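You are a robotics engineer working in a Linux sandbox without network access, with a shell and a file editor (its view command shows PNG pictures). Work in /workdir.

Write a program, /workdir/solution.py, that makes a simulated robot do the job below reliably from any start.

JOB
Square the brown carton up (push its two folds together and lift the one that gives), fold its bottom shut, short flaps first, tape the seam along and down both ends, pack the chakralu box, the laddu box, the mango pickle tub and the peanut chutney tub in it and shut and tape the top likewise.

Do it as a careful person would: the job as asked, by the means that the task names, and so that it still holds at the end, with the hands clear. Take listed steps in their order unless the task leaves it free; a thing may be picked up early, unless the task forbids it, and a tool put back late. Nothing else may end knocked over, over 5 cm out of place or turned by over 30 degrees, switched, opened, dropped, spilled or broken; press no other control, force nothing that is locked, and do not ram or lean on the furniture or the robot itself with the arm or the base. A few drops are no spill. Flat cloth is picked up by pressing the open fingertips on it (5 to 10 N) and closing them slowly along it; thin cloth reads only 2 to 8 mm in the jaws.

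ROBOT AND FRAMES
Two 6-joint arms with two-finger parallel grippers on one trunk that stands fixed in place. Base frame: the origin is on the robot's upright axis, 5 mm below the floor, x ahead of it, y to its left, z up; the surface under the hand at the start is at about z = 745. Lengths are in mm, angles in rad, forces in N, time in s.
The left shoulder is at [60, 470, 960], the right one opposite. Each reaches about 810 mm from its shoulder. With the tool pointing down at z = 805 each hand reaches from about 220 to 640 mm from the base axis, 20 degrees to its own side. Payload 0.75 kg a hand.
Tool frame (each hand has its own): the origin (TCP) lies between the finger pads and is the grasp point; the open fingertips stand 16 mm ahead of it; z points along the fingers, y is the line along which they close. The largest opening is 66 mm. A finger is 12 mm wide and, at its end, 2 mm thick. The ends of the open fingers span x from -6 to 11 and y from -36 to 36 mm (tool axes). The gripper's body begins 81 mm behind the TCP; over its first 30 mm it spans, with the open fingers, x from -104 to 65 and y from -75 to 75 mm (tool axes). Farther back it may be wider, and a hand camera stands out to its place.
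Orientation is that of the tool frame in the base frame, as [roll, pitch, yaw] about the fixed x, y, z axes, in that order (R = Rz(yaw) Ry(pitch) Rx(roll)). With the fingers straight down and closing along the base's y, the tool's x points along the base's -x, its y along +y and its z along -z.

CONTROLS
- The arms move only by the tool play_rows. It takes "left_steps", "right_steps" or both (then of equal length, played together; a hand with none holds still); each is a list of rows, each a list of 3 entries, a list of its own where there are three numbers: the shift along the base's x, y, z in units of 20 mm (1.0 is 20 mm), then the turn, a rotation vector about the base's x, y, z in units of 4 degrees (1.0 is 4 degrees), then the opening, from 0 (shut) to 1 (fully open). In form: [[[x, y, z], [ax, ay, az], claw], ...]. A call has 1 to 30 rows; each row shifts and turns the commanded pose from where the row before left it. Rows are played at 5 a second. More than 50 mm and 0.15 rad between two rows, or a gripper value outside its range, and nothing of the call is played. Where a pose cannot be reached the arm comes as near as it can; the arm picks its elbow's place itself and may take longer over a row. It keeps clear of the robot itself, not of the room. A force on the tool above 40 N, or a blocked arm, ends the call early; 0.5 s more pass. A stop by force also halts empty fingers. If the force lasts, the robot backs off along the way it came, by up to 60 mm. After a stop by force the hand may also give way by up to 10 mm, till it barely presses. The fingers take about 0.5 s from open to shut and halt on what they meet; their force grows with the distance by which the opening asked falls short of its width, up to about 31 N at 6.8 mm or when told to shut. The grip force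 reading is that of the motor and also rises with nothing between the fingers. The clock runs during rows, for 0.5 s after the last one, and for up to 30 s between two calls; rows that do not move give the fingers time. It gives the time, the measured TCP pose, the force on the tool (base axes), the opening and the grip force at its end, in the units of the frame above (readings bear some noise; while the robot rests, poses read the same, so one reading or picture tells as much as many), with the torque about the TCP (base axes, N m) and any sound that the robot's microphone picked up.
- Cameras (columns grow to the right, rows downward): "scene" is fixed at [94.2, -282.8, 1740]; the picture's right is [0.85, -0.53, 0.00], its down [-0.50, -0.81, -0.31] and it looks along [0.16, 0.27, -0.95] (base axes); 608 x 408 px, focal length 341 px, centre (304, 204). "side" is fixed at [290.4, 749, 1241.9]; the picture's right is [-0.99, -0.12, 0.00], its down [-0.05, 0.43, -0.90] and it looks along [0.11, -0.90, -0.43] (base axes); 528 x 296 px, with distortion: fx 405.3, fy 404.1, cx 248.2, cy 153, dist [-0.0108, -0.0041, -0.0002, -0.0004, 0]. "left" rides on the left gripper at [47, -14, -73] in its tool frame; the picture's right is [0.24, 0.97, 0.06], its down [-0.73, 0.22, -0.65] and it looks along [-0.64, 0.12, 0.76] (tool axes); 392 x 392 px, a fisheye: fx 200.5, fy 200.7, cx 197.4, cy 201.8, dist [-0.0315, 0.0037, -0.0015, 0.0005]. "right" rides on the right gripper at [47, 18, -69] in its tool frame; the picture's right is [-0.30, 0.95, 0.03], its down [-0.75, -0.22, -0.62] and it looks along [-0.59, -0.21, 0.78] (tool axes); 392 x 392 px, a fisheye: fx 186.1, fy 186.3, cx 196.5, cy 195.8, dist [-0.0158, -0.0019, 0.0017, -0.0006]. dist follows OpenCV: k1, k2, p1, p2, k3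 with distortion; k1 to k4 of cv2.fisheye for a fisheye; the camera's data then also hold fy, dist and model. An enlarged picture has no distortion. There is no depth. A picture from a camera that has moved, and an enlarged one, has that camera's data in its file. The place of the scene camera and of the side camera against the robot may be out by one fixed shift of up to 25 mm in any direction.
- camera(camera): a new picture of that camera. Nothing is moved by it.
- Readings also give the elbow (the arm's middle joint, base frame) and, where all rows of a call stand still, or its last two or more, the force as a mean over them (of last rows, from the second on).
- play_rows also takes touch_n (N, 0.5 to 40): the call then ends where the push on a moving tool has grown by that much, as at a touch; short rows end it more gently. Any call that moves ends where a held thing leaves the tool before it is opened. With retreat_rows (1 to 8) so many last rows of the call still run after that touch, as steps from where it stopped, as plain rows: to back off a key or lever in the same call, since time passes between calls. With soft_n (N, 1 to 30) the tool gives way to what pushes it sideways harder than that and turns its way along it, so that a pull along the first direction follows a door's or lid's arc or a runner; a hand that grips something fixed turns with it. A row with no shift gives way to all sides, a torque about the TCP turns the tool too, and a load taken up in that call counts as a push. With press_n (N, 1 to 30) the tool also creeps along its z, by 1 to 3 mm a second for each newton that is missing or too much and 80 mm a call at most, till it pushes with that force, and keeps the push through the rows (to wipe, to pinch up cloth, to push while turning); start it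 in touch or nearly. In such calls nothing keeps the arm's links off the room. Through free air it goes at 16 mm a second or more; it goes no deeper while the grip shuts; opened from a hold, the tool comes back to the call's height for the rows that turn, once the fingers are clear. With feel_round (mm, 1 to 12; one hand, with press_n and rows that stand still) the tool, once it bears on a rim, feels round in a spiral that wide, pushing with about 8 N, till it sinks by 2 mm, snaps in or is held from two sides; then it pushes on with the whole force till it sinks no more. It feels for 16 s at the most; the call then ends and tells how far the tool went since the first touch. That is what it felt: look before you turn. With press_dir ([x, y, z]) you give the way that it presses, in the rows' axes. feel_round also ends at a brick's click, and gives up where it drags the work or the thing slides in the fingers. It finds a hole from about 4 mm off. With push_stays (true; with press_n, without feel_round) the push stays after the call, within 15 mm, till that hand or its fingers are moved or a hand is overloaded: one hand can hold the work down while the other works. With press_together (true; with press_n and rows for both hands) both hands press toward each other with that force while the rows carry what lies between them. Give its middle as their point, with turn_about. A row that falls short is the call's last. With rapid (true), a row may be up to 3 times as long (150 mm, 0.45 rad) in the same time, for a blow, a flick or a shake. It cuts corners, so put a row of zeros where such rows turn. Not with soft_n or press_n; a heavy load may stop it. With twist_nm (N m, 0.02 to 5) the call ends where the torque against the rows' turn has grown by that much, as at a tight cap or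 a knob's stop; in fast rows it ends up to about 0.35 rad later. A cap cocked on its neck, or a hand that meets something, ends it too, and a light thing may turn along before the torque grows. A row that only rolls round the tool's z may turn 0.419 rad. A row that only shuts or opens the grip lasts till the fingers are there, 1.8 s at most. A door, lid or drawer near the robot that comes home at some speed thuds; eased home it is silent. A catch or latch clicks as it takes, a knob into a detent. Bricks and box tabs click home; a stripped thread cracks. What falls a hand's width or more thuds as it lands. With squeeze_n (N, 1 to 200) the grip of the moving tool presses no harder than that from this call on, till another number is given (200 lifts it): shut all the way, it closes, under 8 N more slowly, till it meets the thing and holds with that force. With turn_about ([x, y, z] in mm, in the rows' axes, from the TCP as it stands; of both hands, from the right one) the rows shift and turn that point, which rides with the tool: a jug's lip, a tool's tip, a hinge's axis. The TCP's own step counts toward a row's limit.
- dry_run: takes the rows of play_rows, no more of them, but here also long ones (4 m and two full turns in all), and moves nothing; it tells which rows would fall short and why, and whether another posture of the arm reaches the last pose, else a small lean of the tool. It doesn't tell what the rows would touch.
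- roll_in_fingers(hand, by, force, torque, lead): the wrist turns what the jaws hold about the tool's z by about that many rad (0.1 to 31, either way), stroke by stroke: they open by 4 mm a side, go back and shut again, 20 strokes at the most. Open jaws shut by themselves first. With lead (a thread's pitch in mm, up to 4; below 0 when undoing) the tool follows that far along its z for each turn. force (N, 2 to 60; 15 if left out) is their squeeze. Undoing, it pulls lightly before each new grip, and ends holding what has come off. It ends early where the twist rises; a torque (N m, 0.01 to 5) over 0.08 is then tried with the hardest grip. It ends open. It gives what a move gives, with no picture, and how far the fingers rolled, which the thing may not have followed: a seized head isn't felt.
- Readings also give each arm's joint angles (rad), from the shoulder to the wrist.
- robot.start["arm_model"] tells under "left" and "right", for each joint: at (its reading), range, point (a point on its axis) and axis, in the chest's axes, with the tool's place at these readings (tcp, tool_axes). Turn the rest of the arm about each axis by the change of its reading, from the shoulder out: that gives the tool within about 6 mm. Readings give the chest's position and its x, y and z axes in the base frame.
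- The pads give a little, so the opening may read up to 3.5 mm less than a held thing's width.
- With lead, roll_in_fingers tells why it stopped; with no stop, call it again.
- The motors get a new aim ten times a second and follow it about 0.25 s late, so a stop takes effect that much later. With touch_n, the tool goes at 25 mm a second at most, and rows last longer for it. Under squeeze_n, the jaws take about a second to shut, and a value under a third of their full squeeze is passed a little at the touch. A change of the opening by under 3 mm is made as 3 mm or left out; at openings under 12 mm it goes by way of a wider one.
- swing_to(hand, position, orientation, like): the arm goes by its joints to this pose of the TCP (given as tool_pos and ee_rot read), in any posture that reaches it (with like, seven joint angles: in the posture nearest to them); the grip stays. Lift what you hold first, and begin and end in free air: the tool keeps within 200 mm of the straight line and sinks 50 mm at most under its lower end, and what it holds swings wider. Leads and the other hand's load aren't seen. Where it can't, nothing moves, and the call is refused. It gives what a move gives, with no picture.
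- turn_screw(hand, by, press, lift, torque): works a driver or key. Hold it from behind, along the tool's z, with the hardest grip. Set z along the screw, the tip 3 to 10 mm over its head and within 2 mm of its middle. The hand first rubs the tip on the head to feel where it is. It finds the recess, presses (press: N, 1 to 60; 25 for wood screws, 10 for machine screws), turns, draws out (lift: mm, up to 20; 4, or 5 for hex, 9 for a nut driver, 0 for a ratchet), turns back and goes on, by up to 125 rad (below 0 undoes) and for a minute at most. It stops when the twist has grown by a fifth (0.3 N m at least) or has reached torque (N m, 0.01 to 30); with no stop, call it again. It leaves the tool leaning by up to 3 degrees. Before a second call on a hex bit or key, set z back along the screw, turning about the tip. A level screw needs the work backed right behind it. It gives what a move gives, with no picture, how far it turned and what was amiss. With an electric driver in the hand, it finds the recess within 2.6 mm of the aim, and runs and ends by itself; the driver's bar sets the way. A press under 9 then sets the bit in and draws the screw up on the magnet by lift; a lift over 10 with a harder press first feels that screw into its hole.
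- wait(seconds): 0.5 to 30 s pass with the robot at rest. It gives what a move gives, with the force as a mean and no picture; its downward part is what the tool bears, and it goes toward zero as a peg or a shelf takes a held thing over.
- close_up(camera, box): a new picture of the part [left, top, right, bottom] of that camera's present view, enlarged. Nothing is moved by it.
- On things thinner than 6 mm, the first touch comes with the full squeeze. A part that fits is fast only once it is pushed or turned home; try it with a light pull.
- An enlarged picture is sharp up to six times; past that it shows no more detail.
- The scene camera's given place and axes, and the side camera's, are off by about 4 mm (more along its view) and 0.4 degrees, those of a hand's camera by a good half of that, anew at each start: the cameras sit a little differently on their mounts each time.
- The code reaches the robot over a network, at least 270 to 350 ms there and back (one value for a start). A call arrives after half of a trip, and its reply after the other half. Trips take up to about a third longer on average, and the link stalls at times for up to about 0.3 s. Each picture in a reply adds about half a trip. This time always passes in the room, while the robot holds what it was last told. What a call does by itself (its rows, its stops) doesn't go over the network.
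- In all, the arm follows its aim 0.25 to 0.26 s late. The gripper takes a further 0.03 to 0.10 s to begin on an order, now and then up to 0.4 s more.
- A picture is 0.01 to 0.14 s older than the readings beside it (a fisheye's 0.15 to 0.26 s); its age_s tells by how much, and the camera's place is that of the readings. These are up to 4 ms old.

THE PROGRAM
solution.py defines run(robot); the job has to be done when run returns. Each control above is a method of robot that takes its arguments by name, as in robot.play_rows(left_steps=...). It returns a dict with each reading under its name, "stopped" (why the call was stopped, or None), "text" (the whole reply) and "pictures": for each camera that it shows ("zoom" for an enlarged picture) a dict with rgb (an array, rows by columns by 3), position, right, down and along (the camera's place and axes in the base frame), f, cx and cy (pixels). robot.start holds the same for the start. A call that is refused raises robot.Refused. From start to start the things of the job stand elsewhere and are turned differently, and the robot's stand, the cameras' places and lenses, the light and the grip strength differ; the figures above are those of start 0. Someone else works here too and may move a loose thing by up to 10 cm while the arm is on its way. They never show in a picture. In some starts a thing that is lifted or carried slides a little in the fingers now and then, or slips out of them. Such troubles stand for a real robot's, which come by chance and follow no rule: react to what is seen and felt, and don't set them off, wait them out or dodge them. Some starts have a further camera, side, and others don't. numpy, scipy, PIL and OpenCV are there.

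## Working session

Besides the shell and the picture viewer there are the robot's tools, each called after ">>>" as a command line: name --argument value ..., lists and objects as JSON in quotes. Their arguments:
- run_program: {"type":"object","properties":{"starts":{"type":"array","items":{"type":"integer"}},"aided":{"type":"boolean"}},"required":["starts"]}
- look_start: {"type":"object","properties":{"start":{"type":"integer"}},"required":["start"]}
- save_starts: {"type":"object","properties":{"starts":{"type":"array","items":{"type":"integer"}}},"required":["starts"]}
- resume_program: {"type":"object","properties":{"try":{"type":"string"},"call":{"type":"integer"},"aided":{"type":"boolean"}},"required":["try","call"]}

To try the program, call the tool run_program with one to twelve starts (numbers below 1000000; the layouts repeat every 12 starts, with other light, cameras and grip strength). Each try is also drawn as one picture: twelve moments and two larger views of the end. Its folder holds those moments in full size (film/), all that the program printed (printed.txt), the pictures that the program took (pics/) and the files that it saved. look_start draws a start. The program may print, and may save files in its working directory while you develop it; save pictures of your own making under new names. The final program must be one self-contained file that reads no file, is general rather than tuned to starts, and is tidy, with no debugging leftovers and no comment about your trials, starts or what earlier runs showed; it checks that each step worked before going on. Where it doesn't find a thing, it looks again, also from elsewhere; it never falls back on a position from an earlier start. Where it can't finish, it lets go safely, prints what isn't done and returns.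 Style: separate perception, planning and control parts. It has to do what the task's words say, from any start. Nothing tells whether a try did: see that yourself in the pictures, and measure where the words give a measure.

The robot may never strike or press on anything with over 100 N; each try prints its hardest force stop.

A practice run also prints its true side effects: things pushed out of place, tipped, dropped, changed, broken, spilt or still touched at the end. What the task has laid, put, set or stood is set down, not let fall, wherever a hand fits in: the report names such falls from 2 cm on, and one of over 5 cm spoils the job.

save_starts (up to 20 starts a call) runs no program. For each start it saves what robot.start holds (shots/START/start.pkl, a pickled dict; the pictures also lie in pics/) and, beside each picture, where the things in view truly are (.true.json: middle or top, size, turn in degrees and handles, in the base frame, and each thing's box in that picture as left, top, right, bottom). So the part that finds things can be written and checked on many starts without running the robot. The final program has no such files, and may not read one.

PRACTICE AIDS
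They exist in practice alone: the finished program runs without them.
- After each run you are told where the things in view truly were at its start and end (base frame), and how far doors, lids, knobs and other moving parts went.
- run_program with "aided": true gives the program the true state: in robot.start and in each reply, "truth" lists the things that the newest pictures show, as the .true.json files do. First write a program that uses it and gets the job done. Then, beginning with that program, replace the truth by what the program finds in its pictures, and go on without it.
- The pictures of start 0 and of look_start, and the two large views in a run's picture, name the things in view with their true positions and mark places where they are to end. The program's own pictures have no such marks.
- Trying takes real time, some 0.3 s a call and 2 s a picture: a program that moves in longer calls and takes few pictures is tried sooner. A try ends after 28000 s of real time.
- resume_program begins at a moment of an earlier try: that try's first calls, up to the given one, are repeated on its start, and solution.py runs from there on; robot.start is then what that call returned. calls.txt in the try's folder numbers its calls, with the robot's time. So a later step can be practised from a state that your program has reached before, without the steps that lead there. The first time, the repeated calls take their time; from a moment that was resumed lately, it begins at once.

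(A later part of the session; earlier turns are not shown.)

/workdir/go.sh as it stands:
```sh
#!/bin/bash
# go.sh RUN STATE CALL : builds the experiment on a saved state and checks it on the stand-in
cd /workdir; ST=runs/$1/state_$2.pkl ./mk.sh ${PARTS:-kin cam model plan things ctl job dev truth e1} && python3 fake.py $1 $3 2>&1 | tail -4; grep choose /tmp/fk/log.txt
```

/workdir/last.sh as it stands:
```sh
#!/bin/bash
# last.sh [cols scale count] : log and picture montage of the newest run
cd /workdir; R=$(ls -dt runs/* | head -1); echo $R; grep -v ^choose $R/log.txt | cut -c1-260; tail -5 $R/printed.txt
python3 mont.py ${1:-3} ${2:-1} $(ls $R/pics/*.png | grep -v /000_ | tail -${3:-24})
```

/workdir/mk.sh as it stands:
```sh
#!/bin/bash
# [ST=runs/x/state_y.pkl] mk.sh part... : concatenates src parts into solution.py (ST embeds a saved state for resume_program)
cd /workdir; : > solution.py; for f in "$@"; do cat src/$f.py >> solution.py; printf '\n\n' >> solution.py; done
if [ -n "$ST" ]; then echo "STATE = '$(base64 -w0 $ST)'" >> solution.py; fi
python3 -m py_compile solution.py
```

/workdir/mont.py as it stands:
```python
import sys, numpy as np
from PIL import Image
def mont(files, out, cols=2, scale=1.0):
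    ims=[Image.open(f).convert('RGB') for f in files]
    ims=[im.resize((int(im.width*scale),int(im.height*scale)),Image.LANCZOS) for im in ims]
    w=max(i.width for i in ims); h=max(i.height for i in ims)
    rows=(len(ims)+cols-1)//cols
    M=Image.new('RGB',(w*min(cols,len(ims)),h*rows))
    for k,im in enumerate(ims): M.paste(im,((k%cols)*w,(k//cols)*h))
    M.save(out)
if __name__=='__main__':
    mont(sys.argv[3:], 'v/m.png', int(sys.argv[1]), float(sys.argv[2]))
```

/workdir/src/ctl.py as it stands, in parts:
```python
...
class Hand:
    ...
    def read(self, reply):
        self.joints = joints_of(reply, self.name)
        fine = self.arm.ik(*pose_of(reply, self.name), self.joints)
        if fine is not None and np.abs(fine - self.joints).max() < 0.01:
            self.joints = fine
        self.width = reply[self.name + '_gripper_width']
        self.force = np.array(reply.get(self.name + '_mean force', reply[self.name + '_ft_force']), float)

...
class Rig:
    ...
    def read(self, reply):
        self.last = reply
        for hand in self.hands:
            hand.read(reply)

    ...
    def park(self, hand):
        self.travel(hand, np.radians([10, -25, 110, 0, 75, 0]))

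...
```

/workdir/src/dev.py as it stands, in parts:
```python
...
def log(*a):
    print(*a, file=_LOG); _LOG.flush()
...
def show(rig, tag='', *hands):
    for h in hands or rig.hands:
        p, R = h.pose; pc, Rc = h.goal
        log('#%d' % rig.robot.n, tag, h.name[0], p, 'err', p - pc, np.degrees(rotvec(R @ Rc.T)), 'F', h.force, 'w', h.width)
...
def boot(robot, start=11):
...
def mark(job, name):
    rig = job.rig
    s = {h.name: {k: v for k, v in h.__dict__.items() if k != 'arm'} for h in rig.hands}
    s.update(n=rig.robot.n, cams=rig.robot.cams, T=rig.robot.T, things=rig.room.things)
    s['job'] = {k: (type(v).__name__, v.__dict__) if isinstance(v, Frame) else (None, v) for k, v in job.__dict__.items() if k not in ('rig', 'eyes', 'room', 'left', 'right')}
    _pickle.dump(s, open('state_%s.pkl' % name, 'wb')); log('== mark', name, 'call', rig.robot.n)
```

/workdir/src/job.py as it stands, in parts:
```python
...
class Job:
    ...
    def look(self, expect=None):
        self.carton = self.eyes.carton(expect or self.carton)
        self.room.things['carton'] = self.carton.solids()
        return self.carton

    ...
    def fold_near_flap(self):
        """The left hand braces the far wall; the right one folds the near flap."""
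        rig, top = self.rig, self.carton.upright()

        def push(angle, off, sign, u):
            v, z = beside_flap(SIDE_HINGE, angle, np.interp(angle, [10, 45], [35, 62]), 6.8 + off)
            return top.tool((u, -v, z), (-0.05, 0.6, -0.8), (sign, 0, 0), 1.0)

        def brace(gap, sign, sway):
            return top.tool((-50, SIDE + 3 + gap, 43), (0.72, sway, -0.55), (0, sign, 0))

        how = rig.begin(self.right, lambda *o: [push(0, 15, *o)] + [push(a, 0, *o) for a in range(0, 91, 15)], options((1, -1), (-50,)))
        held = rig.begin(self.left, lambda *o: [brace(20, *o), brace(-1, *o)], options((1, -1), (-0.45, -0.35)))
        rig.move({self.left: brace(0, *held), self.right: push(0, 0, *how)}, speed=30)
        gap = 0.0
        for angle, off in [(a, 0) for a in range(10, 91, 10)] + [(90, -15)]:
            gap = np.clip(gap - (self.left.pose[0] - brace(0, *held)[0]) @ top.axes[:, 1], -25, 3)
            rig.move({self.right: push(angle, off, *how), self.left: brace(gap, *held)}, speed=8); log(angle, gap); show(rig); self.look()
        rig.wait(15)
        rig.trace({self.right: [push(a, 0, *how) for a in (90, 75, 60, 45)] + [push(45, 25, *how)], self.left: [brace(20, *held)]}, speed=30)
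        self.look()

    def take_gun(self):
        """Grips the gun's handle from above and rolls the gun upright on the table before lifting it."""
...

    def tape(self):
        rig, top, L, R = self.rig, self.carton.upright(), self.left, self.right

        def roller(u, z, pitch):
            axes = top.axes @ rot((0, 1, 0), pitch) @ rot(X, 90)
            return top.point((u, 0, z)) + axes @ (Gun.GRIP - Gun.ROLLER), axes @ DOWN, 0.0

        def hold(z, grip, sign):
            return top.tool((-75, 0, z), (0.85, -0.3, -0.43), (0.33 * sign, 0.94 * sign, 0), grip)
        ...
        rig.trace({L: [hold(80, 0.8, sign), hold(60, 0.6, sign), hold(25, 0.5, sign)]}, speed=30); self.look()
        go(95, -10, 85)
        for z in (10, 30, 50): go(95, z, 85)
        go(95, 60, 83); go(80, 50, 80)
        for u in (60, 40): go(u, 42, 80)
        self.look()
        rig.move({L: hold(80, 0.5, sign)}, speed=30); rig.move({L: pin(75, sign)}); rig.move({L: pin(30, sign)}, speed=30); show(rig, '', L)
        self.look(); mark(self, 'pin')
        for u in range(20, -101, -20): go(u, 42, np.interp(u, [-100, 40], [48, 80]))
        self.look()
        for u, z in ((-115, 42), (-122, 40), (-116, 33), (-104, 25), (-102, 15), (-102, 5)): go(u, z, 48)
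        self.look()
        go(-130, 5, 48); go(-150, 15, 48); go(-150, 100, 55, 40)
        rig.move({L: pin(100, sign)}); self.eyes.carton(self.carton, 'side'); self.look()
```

```bash
cd /workdir && ./last.sh 3 1 30
```

```text
runs/052_start11
#50 wedge r [381.6 -73.8 947. ] err [-0.2 -0.8  3.2] [ 0.2 -0.3 -0. ] F [1.4 1.1 4.6] w 59.2
#51 wedge r [382.  -72.9 934.2] err [0.2 0.1 6.3] [ 0.5 -0.5 -0.1] F [1.8 0.8 7.3] w 57.7
#52 carton [410.5 -55.4 868. ] az -58.7 up [0.0, 0.0, 1.0] skew 89 [[0, 79, 0, 76], [1, 0, 0, 0]] n 11
#53 wedge r [382.5 -73.2 924.9] err [ 0.7 -0.3  9.1] [ 0.7 -0.7  0. ] F [ 1.6 -0.1  9.9] w 54.4
#54 carton [410.6 -55.2 868. ] az -58.6 up [0.0, 0.0, 1.0] skew 89 [[0, 86, 0, 84], [1, 0, 0, 0]] n 11
#55 wedge r [382.9 -73.2 914. ] err [ 1.1 -0.2  9.2] [ 0.6 -0.8 -0.1] F [ 3.2  3.5 14.1] w 53.6
#56 carton [410.8 -55.  868.2] az -58.8 up [0.0, 0.0, 1.0] skew 89 [[0, 94, 0, 92], [0, 0, 0, 0]] n 11
#57 wedge r [383.  -73.1 913.9] err [ 1.2 -0.1  9.1] [ 0.7 -0.8 -0.1] F [1.1 1.2 5.2] w 54.0
#58 carton [410.9 -55.  868.1] az -58.7 up [-0.0, 0.0, 1.0] skew 89 [[0, 94, 0, 92], [0, 0, 0, 0]] n 11
#59  l [414.2  52.8 988.7] err [11.6  7.2  8.5] [-0.3 -0.9  1.5] F [14.2 -1.7  1.2] w 0.0
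#59  r [382.6 -73.3 913.9] err [ 0.8 -0.3  9.1] [ 0.5 -0.7  0.1] F [-0.5 -0.7  5. ] w 54.0
#60 carton [410.6 -55.  868.3] az -58.7 up [0.0, 0.0, 1.0] skew 89 [[0, 94, 24, 92], [0, 0, 0, 0]] n 11
#62  l [381.2  27.6 935.3] err [ 1.7 -4.2 15.7] [-1.6 -0.5  0.2] F [ 2.5 -2.4 12.9] w 0.0
#62  r [382.6 -73.3 913.9] err [ 0.8 -0.3  9.1] [ 0.6 -0.7  0.1] F [1.3 0.7 5. ] w 54.0
#63 carton [410.3 -55.  868.1] az -58.7 up [-0.0, -0.0, 1.0] skew 89 [[0, 94, 90, 92], [0, 0, 0, 0]] n 11
#68 carton [410.4 -55.2 868. ] az -58.6 up [0.0, -0.0, 1.0] skew 89 [[0, 88, 52, 86], [0, 0, 0, 0]] n 11
== mark far call 68
10 0.2150732735806999
#74  l [456.6  42.8 924.2] err [1.5 0.6 2.5] [ 0.1 -0.   0.3] F [10.2 -4.1 -3.6] w 0.0
#74  r [307.8 -59.9 968.2] err [-1.  -0.4  2.8] [ 0.5 -0.1 -0.3] F [ -6.  -11.1  -0.4] w 65.9
#75 carton [416.1 -54.  869. ] az -57.0 up [0.0, -0.01, 1.0] skew 89 [[2, 88, 52, 86], [0, 0, 0, 0]] n 11
20 -1.5873823310232864
#76  l [458.5  44.7 923.8] err [4.9 3.3 2.1] [ 0.2 -0.1  0.7] F [17.5 -7.   0.3] w 0.0
#76  r [313.5 -56.1 973.6] err [-2.8 -1.2  1.3] [ 0.2  0.3 -0.3] F [ -8.5 -11.8  -1.5] w 65.9
#77 carton [418.2 -53.1 870.6] az -56.9 up [-0.0, -0.03, 1.0] skew 89 [[6, 88, 52, 86], [0, 0, 0, 0]] n 11
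30 -5.960048569242481
#78  l [460.7  46.3 923.7] err [10.9  7.3  2. ] [ 0.3 -0.2  1.5] F [18.9 -3.5  0.5] w 0.0
#78  r [322.2 -49.4 980.3] err [-3.6 -0.3  3.5] [ 0.5  0.4 -0.3] F [-10.8 -13.3   0.2] w 65.9
#79 carton [420.5 -52.4 871.7] az -56.5 up [0.0, -0.04, 1.0] skew 89 [[14, 88, 52, 86], [0, 0, 0, 0]] n 11
40 -13.063901613835096
#80  l [458.8  47.6 924.5] err [15.  12.2  2.9] [ 0.3 -0.3  2.2] F [20.  -2.8 -0.1] w 0.0
#80  r [332.2 -43.6 981.2] err [-4.5 -1.1  2.6] [ 0.3  0.4 -0.2] F [-11.2 -13.5  -0.2] w 65.9
#81 carton [420.6 -53.2 871.8] az -56.0 up [0.0, -0.05, 1.0] skew 89 [[28, 88, 52, 86], [0, 0, -1, 0]] n 11
50 -19.196295636036005
#82  l [450.1  40.8 924.2] err [11.6  8.6  2.6] [ 0.3 -0.2  1.8] F [19.5 -4.3 -0.6] w 0.0
#82  r [342.8 -37.1 978.8] err [-3.3 -0.4  4. ] [ 0.5  0.  -0.3] F [ -9.6 -12.9   1.7] w 65.9
#83 carton [411.5 -58.9 871.1] az -54.4 up [0.0, -0.04, 1.0] skew 90 [[47, 87, 52, 87], [0, 0, -1, 0]] n 11
60 -14.368395608100453
#84  l [450.   41.8 922.9] err [7.3 7.2 1.3] [0.4 0.  1.2] F [-8.6 10.7  2.6] w 0.0
#84  r [349.5 -33.7 972.1] err [-2.7 -0.6  5.4] [ 0.5  0.  -0.3] F [ -9.8 -12.2   2.4] w 65.9
#85 carton [414.6 -57.7 870.3] az -53.8 up [0.0, -0.03, 1.0] skew 90 [[55, 87, 52, 88], [0, 0, 2, 0]] n 11
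70 -10.004757179289033
#86  l [450.3  41.6 922.4] err [3.9 4.7 0.8] [0.3 0.1 0.8] F [-9.6  8.9  2.2] w 0.0
#86  r [355.7 -30.2 964.4] err [-1.3 -0.1  7.1] [ 0.6 -0.1 -0.1] F [ -9.2 -11.8   2.2] w 65.9
#87 carton [416.5 -57.5 868.1] az -52.9 up [0.0, -0.0, 1.0] skew 90 [[63, 88, 52, 88], [0, 0, 4, 0]] n 11
80 -5.778332217919041
#88  l [452.   42.8 921.7] err [2.  3.6 0.1] [0.4 0.2 0.5] F [-10.5   7.9   2.3] w 0.0
#88  r [361.  -27.6 957.9] err [ 0.6  0.4 10.7] [ 1.  -0.5 -0.3] F [-4.7 -2.4  7.5] w 65.9
#89 carton [418.9 -56.3 868. ] az -51.9 up [0.0, 0.0, 1.0] skew 89 [[70, 88, 52, 89], [0, 0, 4, 0]] n 11
90 -3.612666092170608
#90  l [452.4  42.1 921.5] err [ 0.6  1.9 -0.1] [0.3 0.2 0.2] F [-10.9   7.2   1.2] w 0.0
#90  r [363.3 -26.  946.5] err [ 1.1  1.  10. ] [ 0.6 -1.   0.3] F [-1.6  1.6  9.5] w 65.9
#91 carton [419.  -56.9 868. ] az -51.9 up [0.0, -0.0, 1.0] skew 89 [[82, 89, 52, 89], [1, 0, 4, 0]] n 11
90 -1.4628309600542906
#92  l [453.4  42.4 920.7] err [-0.3  1.1 -0.9] [0.3 0.2 0. ] F [-12.1   7.2   1.5] w 0.0
#92  r [364.3 -25.4 937.3] err [ 2.1  1.5 15.8] [ 1.2 -1.4  0.5] F [-1.3  2.2 13.4] w 65.9
#93 carton [419.7 -56.1 868. ] az -51.9 up [0.0, 0.0, 1.0] skew 89 [[90, 90, 52, 90], [0, 0, 4, 0]] n 11
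#96 carton [418.8 -58.1 868.2] az -52.0 up [0.0, 0.0, 1.0] skew 90 [[53, 87, 52, 87], [1, 0, 2, 0]] n 11
== mark tent call 96
```

```bash
cd /workdir
python3 - <<'E'
s=open('src/job.py').read()
s=s.replace("(-0.05, 0.6, -0.8)","(0, 0.6, -0.8)").replace("SIDE + 3 + gap, 43","SIDE + 1 + gap, 43").replace("; log(angle, gap); show(rig); self.look()","")
open('src/job.py','w').write(s)
E
cat > src/e1.py <<'E'
def run(robot):
    robot, rig, job = boot(robot)
    job.fold_near_flap(); mark(job, 'tent')
    rig.park(job.left)
    job.take_gun(); mark(job, 'armed')
    job.tape(); mark(job, 'taped')
E
./go.sh 052_start11 far 68
```

```text
1.0 s
fake ok
choose right (1, -50) gap 17 ease 0.35 [  69.    6.  108.  -35.   40. -120.] [  62.   20.   94.  -31.   37. -129.]
choose left (1, -0.45) gap 18 ease 0.35 [ 31.  35.  83.  69.  51. -83.] [ 33.  33.  86.  70.  49. -83.]
choose right (1, 0, 0, 0) gap 14 ease 0.35 [  4.  17. 115.   0.  48.   7.] [-26.  37. 109.  71. 103. -38.]
choose right () gap 23 ease 0.03 [ 33.   7. 122.   2. -39. 173.] [ 84.  45.  62.  78. -55.  69.]
choose left (1,) gap 16 ease 0.35 [  44.   14.  108.   94.   30. -110.] [ 35.  37.  75.  50.  64. -96.]
```

>>> resume_program --try "052_start11" --call 68 --aided true

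```text
start 11: the program crashed; ended at 299 s after 25 calls; force stops 0; side effects: parcel gun is still touched; picture: runs/053_start11/film.png
truly, at the start (base frame, mm): brown carton middle [446.0, 51.0, 744.0], turned -79.0 degrees; chakralu box middle [569.0, 262.0, 762.0], turned -157.0 degrees; brown carton inside top [402.0, 43.0, 820.0], turned -79.0 degrees; laddu box middle [435.0, 315.0, 760.0], turned -155.0 degrees; mango pickle tub middle [531.0, -264.0, 761.0], turned -56.0 degrees; peanut chutney tub middle [350.0, -313.0, 761.0], turned -83.0 degrees; brown carton back bottom flap middle [386.0, -113.0, 753.0], turned to 0.0 degrees (shut 90.0, open 0.0); brown carton back wall middle [474.0, -96.0, 753.0], turned to 178.0 degrees (shut 90.0, open 0.0); brown carton left bottom flap middle [356.0, 70.0, 750.0], turned to 0.0 degrees (shut 90.0, open 0.0); brown carton front bottom flap middle [359.0, 35.0, 744.0], turned to 0.0 degrees (shut 90.0, open 0.0); brown carton left wall middle [440.0, 85.0, 750.0], turned to 2.0 degrees (shut 90.0, open 0.0); brown carton back top flap middle [561.0, -80.0, 753.0], turned to 0.0 degrees (shut 90.0, open 0.0); brown carton left top flap middle [523.0, 101.0, 750.0], turned to 0.0 degrees (shut 90.0, open 0.0); brown carton front top flap middle [533.0, 67.0, 744.0], turned to 0.0 degrees (shut 90.0, open 0.0); red tape gun middle [482.0, -432.0, 771.0], turned -3.0 degrees
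truly, at the end (base frame, mm): brown carton middle [346.0, -97.0, 868.0], turned -59.0 degrees; chakralu box middle [569.0, 262.0, 762.0], turned -157.0 degrees; brown carton inside top [411.0, -57.0, 913.0], turned -59.0 degrees; laddu box middle [435.0, 315.0, 760.0], turned -155.0 degrees; mango pickle tub middle [534.0, -264.0, 761.0], turned -56.0 degrees; peanut chutney tub middle [350.0, -313.0, 761.0], turned -83.0 degrees; red tape gun middle [482.0, -454.0, 908.0], turned -1.0 degrees; brown carton right wall middle [470.0, -153.0, 868.0], turned to 90.0 degrees (shut 90.0, open 0.0); brown carton right top flap middle [469.0, -153.0, 783.0], turned to -0.0 degrees (shut 90.0, open 0.0); brown carton right bottom flap middle [449.0, -120.0, 917.0], turned to 87.3 degrees (shut 90.0, open 0.0); brown carton front bottom flap middle [372.0, -81.0, 942.0], turned to 52.9 degrees (shut 90.0, open 0.0); brown carton front top flap middle [346.0, -97.0, 779.0], turned to 1.0 degrees (shut 90.0, open 0.0); brown carton back bottom flap middle [451.0, -33.0, 943.0], turned to 51.9 degrees (shut 90.0, open 0.0); brown carton back wall middle [477.0, -17.0, 868.0], turned to 90.0 degrees (shut 90.0, open 0.0); brown carton left wall middle [353.0, 38.0, 868.0], turned to 90.0 degrees (shut 90.0, open 0.0)
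truly, parts that move: brown carton back bottom flap turns from 90 (shut) to 0 (open) degrees: 0 at the start, 0 to 90.5 on the way, 51.9 at the end; brown carton back wall turns from 90 (shut) to 0 (open) degrees: 178 at the start, 90 to 178 on the way, 90 at the end; brown carton left bottom flap turns from 90 (shut) to 0 (open) degrees: 0 at the start, 0 to 92 on the way, 87.2 at the end; brown carton front bottom flap turns from 90 (shut) to 0 (open) degrees: 0 at the start, -0.3 to 90.3 on the way, 52.9 at the end; brown carton left wall turns from 90 (shut) to 0 (open) degrees: 2 at the start, 2 to 90 on the way, 90 at the end; brown carton back top flap turns from 90 (shut) to 0 (open) degrees: 0 at the start, -1.2 to 4.5 on the way, 1.9 at the end; brown carton left top flap turns from 90 (shut) to 0 (open) degrees: 0 at the start, 0 to 0 on the way, 0 at the end; brown carton front top flap turns from 90 (shut) to 0 (open) degrees: 0 at the start, 0 to 1 on the way, 1 at the end
Traceback (most recent call last):
  File "solution.py", line 1007, in run
    job.tape(); mark(job, 'taped')
    ~~~~~~~~^^
  File "solution.py", line 861, in tape
    rig.begin(R, lambda: [roller(150, -10, 85), roller(95, -10, 85), roller(95, 60, 85), roller(40, 42, 80), roller(-125, 42, 48), roller(-150, 5, 48)], {(): 0})
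    ~~~~~~~~~^^^^^^^^^^^^^^^^^^^^^^^^^^^^^^^^^^^^^^^^^^^^^^^^^^^^^^^^^^^^^^^^^^^^^^^^^^^^^^^^^^^^^^^^^^^^^^^^^^^^^^^^^^^^^^^^^^^^^^^^^^^^^^^^^^^^^^^^^^^^^^^^^^^^
  File "solution.py", line 619, in begin
    option, path = self.room.choose(hand, build, options, **how)
                   ~~~~~~~~~~~~~~~~^^^^^^^^^^^^^^^^^^^^^^^^^^^^^
  File "solution.py", line 337, in choose
    raise Failed('the %s hand cannot reach %s' % (hand.name, np.round(poses[-1][0])))
<run_path>.Failed: the right hand cannot reach [ 286.  168. 1042.]
```

```bash
cd /workdir && ./last.sh 3 1 6
```

```text
runs/053_start11
#85 carton [411.3 -57.2 868.2] az -58.6 up [0.0, -0.0, 1.0] skew 90 [[53, 87, 52, 87], [1, 0, 2, 0]] n 11
== mark tent call 85
   gun [482.0, -432.0, 771.0] -3.0 0
#92 shut r [ 426.6 -447.8  765.7] err [ 1.4 -1.3  2.7] [ 0.1 -0.2 -0.5] F [-0.5 -0.5  5.3] w 21.8
== mark armed call 93
    option, path = self.room.choose(hand, build, options, **how)
                   ~~~~~~~~~~~~~~~~^^^^^^^^^^^^^^^^^^^^^^^^^^^^^
  File "solution.py", line 337, in choose
    raise Failed('the %s hand cannot reach %s' % (hand.name, np.round(poses[-1][0])))
<run_path>.Failed: the right hand cannot reach [ 286.  168. 1042.]
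```

View /workdir/v/m.png

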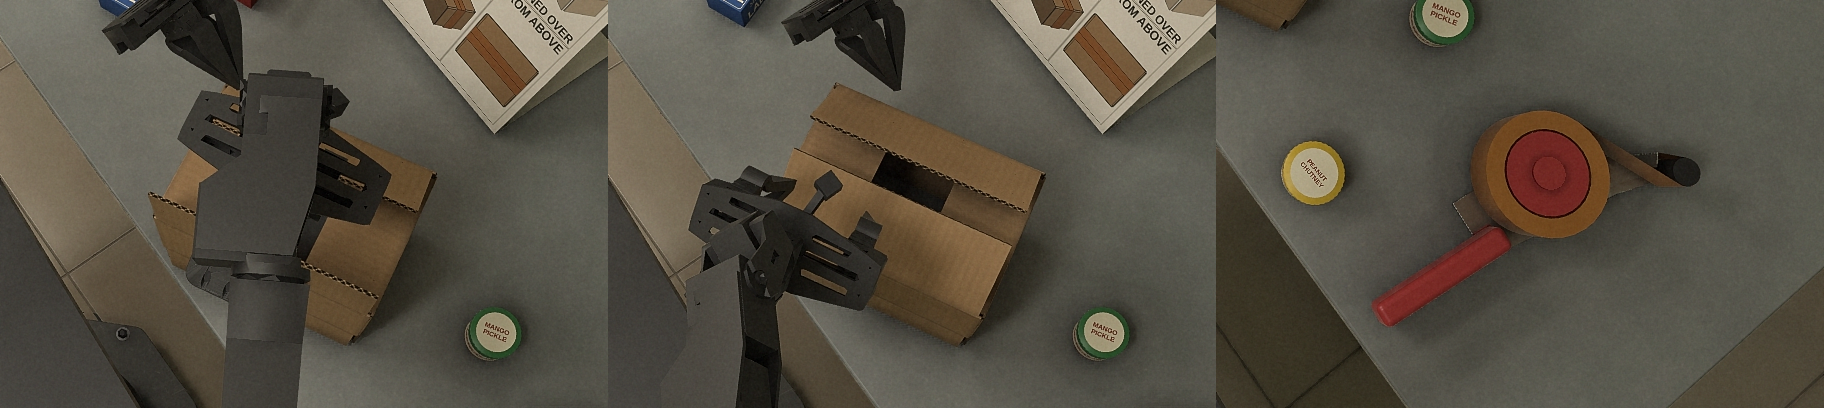

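```bash
cd /workdir && python3 - <<'E'
s=open('src/job.py').read()
a=s.index('    def tape')
t=s[a:].replace(', 85)',', 74)').replace(', 83)',', 74)').replace('50, 80)','50, 74)').replace('42, 80)','42, 74)').replace('[48, 80]','[48, 74]')
open('src/job.py','w').write(s[:a]+t)
E
cat > src/e1.py <<'E'
def run(robot):
    robot, rig, job = boot(robot)
    job.tape(); mark(job, 'taped')
E
./go.sh 053_start11 armed 93
```

```text
0.3 s
fake ok
choose right () gap 16 ease 0.35 [ 39.   7. 122.  12. -40. 155.] [ 84.  44.  63.  77. -55.  69.]
choose left (1,) gap 14 ease 0.35 [  45.   14.  107.   93.   30. -110.] [ 36.  37.  74.  50.  64. -95.]
```

>>> resume_program --try "053_start11" --call 93 --aided true

```text
start 11: the program ran to its end; ended at 394 s after 42 calls; force stops 0; side effects: parcel gun is still touched; picture: runs/054_start11/film.png
truly, at the start (base frame, mm): brown carton middle [446.0, 51.0, 744.0], turned -79.0 degrees; chakralu box middle [569.0, 262.0, 762.0], turned -157.0 degrees; brown carton inside top [402.0, 43.0, 820.0], turned -79.0 degrees; laddu box middle [435.0, 315.0, 760.0], turned -155.0 degrees; mango pickle tub middle [531.0, -264.0, 761.0], turned -56.0 degrees; peanut chutney tub middle [350.0, -313.0, 761.0], turned -83.0 degrees; brown carton back bottom flap middle [386.0, -113.0, 753.0], turned to 0.0 degrees (shut 90.0, open 0.0); brown carton back wall middle [474.0, -96.0, 753.0], turned to 178.0 degrees (shut 90.0, open 0.0); brown carton left bottom flap middle [356.0, 70.0, 750.0], turned to 0.0 degrees (shut 90.0, open 0.0); brown carton front bottom flap middle [359.0, 35.0, 744.0], turned to 0.0 degrees (shut 90.0, open 0.0); brown carton left wall middle [440.0, 85.0, 750.0], turned to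 2.0 degrees (shut 90.0, open 0.0); brown carton back top flap middle [561.0, -80.0, 753.0], turned to 0.0 degrees (shut 90.0, open 0.0); brown carton left top flap middle [523.0, 101.0, 750.0], turned to 0.0 degrees (shut 90.0, open 0.0); brown carton front top flap middle [533.0, 67.0, 744.0], turned to 0.0 degrees (shut 90.0, open 0.0); red tape gun middle [482.0, -432.0, 771.0], turned -3.0 degrees
truly, at the end (base frame, mm): brown carton middle [355.0, -91.0, 868.0], turned -52.0 degrees; chakralu box middle [569.0, 262.0, 762.0], turned -157.0 degrees; brown carton inside top [416.0, -44.0, 913.0], turned -52.0 degrees; laddu box middle [435.0, 315.0, 760.0], turned -155.0 degrees; mango pickle tub middle [534.0, -264.0, 761.0], turned -56.0 degrees; peanut chutney tub middle [350.0, -313.0, 761.0], turned -83.0 degrees; brown carton back bottom flap middle [451.0, -14.0, 942.0], turned to 52.9 degrees (shut 90.0, open 0.0); red tape gun middle [321.0, 109.0, 1109.0], turned -54.0 degrees; brown carton left bottom flap middle [371.0, 16.0, 917.0], turned to 87.7 degrees (shut 90.0, open 0.0); brown carton front bottom flap middle [379.0, -72.0, 942.0], turned to 53.0 degrees (shut 90.0, open 0.0); brown carton back wall middle [475.0, 4.0, 868.0], turned to 89.4 degrees (shut 90.0, open 0.0); brown carton left wall middle [347.0, 46.0, 868.0], turned to 90.6 degrees (shut 90.0, open 0.0); brown carton right bottom flap middle [460.0, -102.0, 917.0], turned to 87.7 degrees (shut 90.0, open 0.0); brown carton back top flap middle [475.0, 4.0, 779.0], turned to 0.6 degrees (shut 90.0, open 0.0); brown carton left top flap middle [347.0, 46.0, 783.0], turned to 0.0 degrees (shut 90.0, open 0.0); brown carton right wall middle [483.0, -132.0, 868.0], turned to 90.6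 degrees (shut 90.0, open 0.0)
truly, parts that move: brown carton back bottom flap turns from 90 (shut) to 0 (open) degrees: 0 at the start, 0 to 90.3 on the way, 52.9 at the end; brown carton back wall turns from 90 (shut) to 0 (open) degrees: 178 at the start, 89 to 178 on the way, 89.4 at the end; brown carton left bottom flap turns from 90 (shut) to 0 (open) degrees: 0 at the start, 0 to 90 on the way, 87.7 at the end; brown carton front bottom flap turns from 90 (shut) to 0 (open) degrees: 0 at the start, -0.2 to 90.3 on the way, 53 at the end; brown carton left wall turns from 90 (shut) to 0 (open) degrees: 2 at the start, 2 to 91 on the way, 90.6 at the end; brown carton back top flap turns from 90 (shut) to 0 (open) degrees: 0 at the start, -1.2 to 4.5 on the way, 0.6 at the end; brown carton left top flap turns from 90 (shut) to 0 (open) degrees: 0 at the start, 0 to 0 on the way, 0 at the end; brown carton front top flap turns from 90 (shut) to 0 (open) degrees: 0 at the start, 0 to 1.1 on the way, 0.9 at the end
```

```bash
cd /workdir && ./last.sh 3 1 9
```

```text
runs/054_start11
#99 carton [411.3 -57.2 868.2] az -58.6 up [0.0, -0.0, 1.0] skew 90 [[53, 87, 52, 87], [1, 0, 2, 0]] n 10
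    red tape gun  centre [501.0, -190.0, 1010.0] yaw -49.0 tilt 92 handles [[475.0, -156.0, 1095.0]]
== mark gun call 99
#101 carton [413.3 -57.7 868.1] az -59.0 up [0.0, 0.0, 1.0] skew 90 [[90, 90, 90, 90], [1, 0, 2, 0]] n 10
(95, -10, 74) [110.5   3.2  -4.3] [ 8.6 -8.7 -1.9]
(95, 10, 74) [109.9   3.3  13.7] [  3.1   1.  -13.1]
(95, 30, 74) [109.1   3.2  33.1] [  3.    2.6 -14. ]
(95, 50, 74) [106.2   3.7  57.7] [ 0.8  2.3 -9.3]
(95, 60, 74) [98.   3.5 66.4] [  0.1   2.4 -12. ]
(80, 50, 74) [85.5  7.5 68.2] [ 4.7 -7.5  2.9]
(60, 42, 74) [68.5 10.5 67.7] [ 6.3 -7.8  4.1]
(40, 42, 74) [48.4 11.2 67.8] [ 5.5 -7.3  5.7]
#110 carton [417.7 -43.4 868.1] az -52.7 up [0.0, 0.0, 1.0] skew 90 [[90, 90, 90, 90], [1, 0, 1, 0]] n 10
#113  l [426.4  33.6 937.3] err [ 4.  -5.1 26.1] [-2.3 -1.2  1.2] F [ 7.1 -5.  19. ] w 0.0
#114 carton [417.  -43.6 868.2] az -53.3 up [0.0, -0.0, 1.0] skew 91 [[53, 90, 90, 90], [1, 0, 0, 0]] n 10
== mark pin call 114
(20, 42, 70) [27.3 10.6 67.1] [ 5.9 -8.   6. ]
(0, 42, 67) [ 8.4  9.7 66.1] [ 7.9 -7.2  4.1]
(-20, 42, 63) [-12.    8.2  65.4] [ 8.6 -6.8  2.8]
(-40, 42, 59) [-32.3   8.6  64.9] [ 8.6 -8.   2.4]
(-60, 42, 55) [-46.3   9.3  63.7] [10.1 -7.8  2.2]
(-80, 42, 52) [-69.1   7.   58.6] [13.7 -8.9  0. ]
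(-100, 42, 48) [-96.6   5.4  57.1] [12.  -9.  -0.4]
#122 carton [417.5 -43.1 868.1] az -53.4 up [-0.0, 0.0, 1.0] skew 91 [[53, 90, 90, 90], [1, 0, 1, 0]] n 10
(-115, 42, 48) [-111.4    4.7   57.1] [12.1 -9.1 -0.6]
(-122, 40, 48) [-117.8    5.8   57.2] [13.  -9.6  0.6]
(-116, 33, 48) [-113.1    6.1   56.9] [-13.9  11.2  -0.3]
(-104, 25, 48) [-100.2    7.8   56.8] [-13.2   9.5   0.3]
(-102, 15, 48) [-92.9   9.2  49.9] [-2.2  1.1  9. ]
(-102, 5, 48) [-92.1  10.   40.6] [-2.9  1.   9.4]
#129 carton [417.5 -43.1 868.1] az -53.4 up [-0.0, 0.0, 1.0] skew 91 [[53, 90, 90, 90], [1, 0, 1, 0]] n 10
(-130, 5, 48) [-117.6    8.3   35.7] [13.8 -9.3  4.7]
(-150, 15, 48) [-142.1    5.9   37.2] [13.9 -9.3  2. ]
(-150, 100, 55) [-150.4    3.1  105.4] [ -3.2   1.3 -10.9]
#134 carton [415.1 -43.1 868.2] az -52.5 up [0.0, -0.0, 1.0] skew 91 [[53, 88, 53, 88], [1, 0, 1, 0]] n 10
#135 carton [415.1 -43.1 868.2] az -52.5 up [0.0, -0.0, 1.0] skew 91 [[53, 88, 53, 88], [1, 0, 1, 0]] n 10
== mark taped call 135
```

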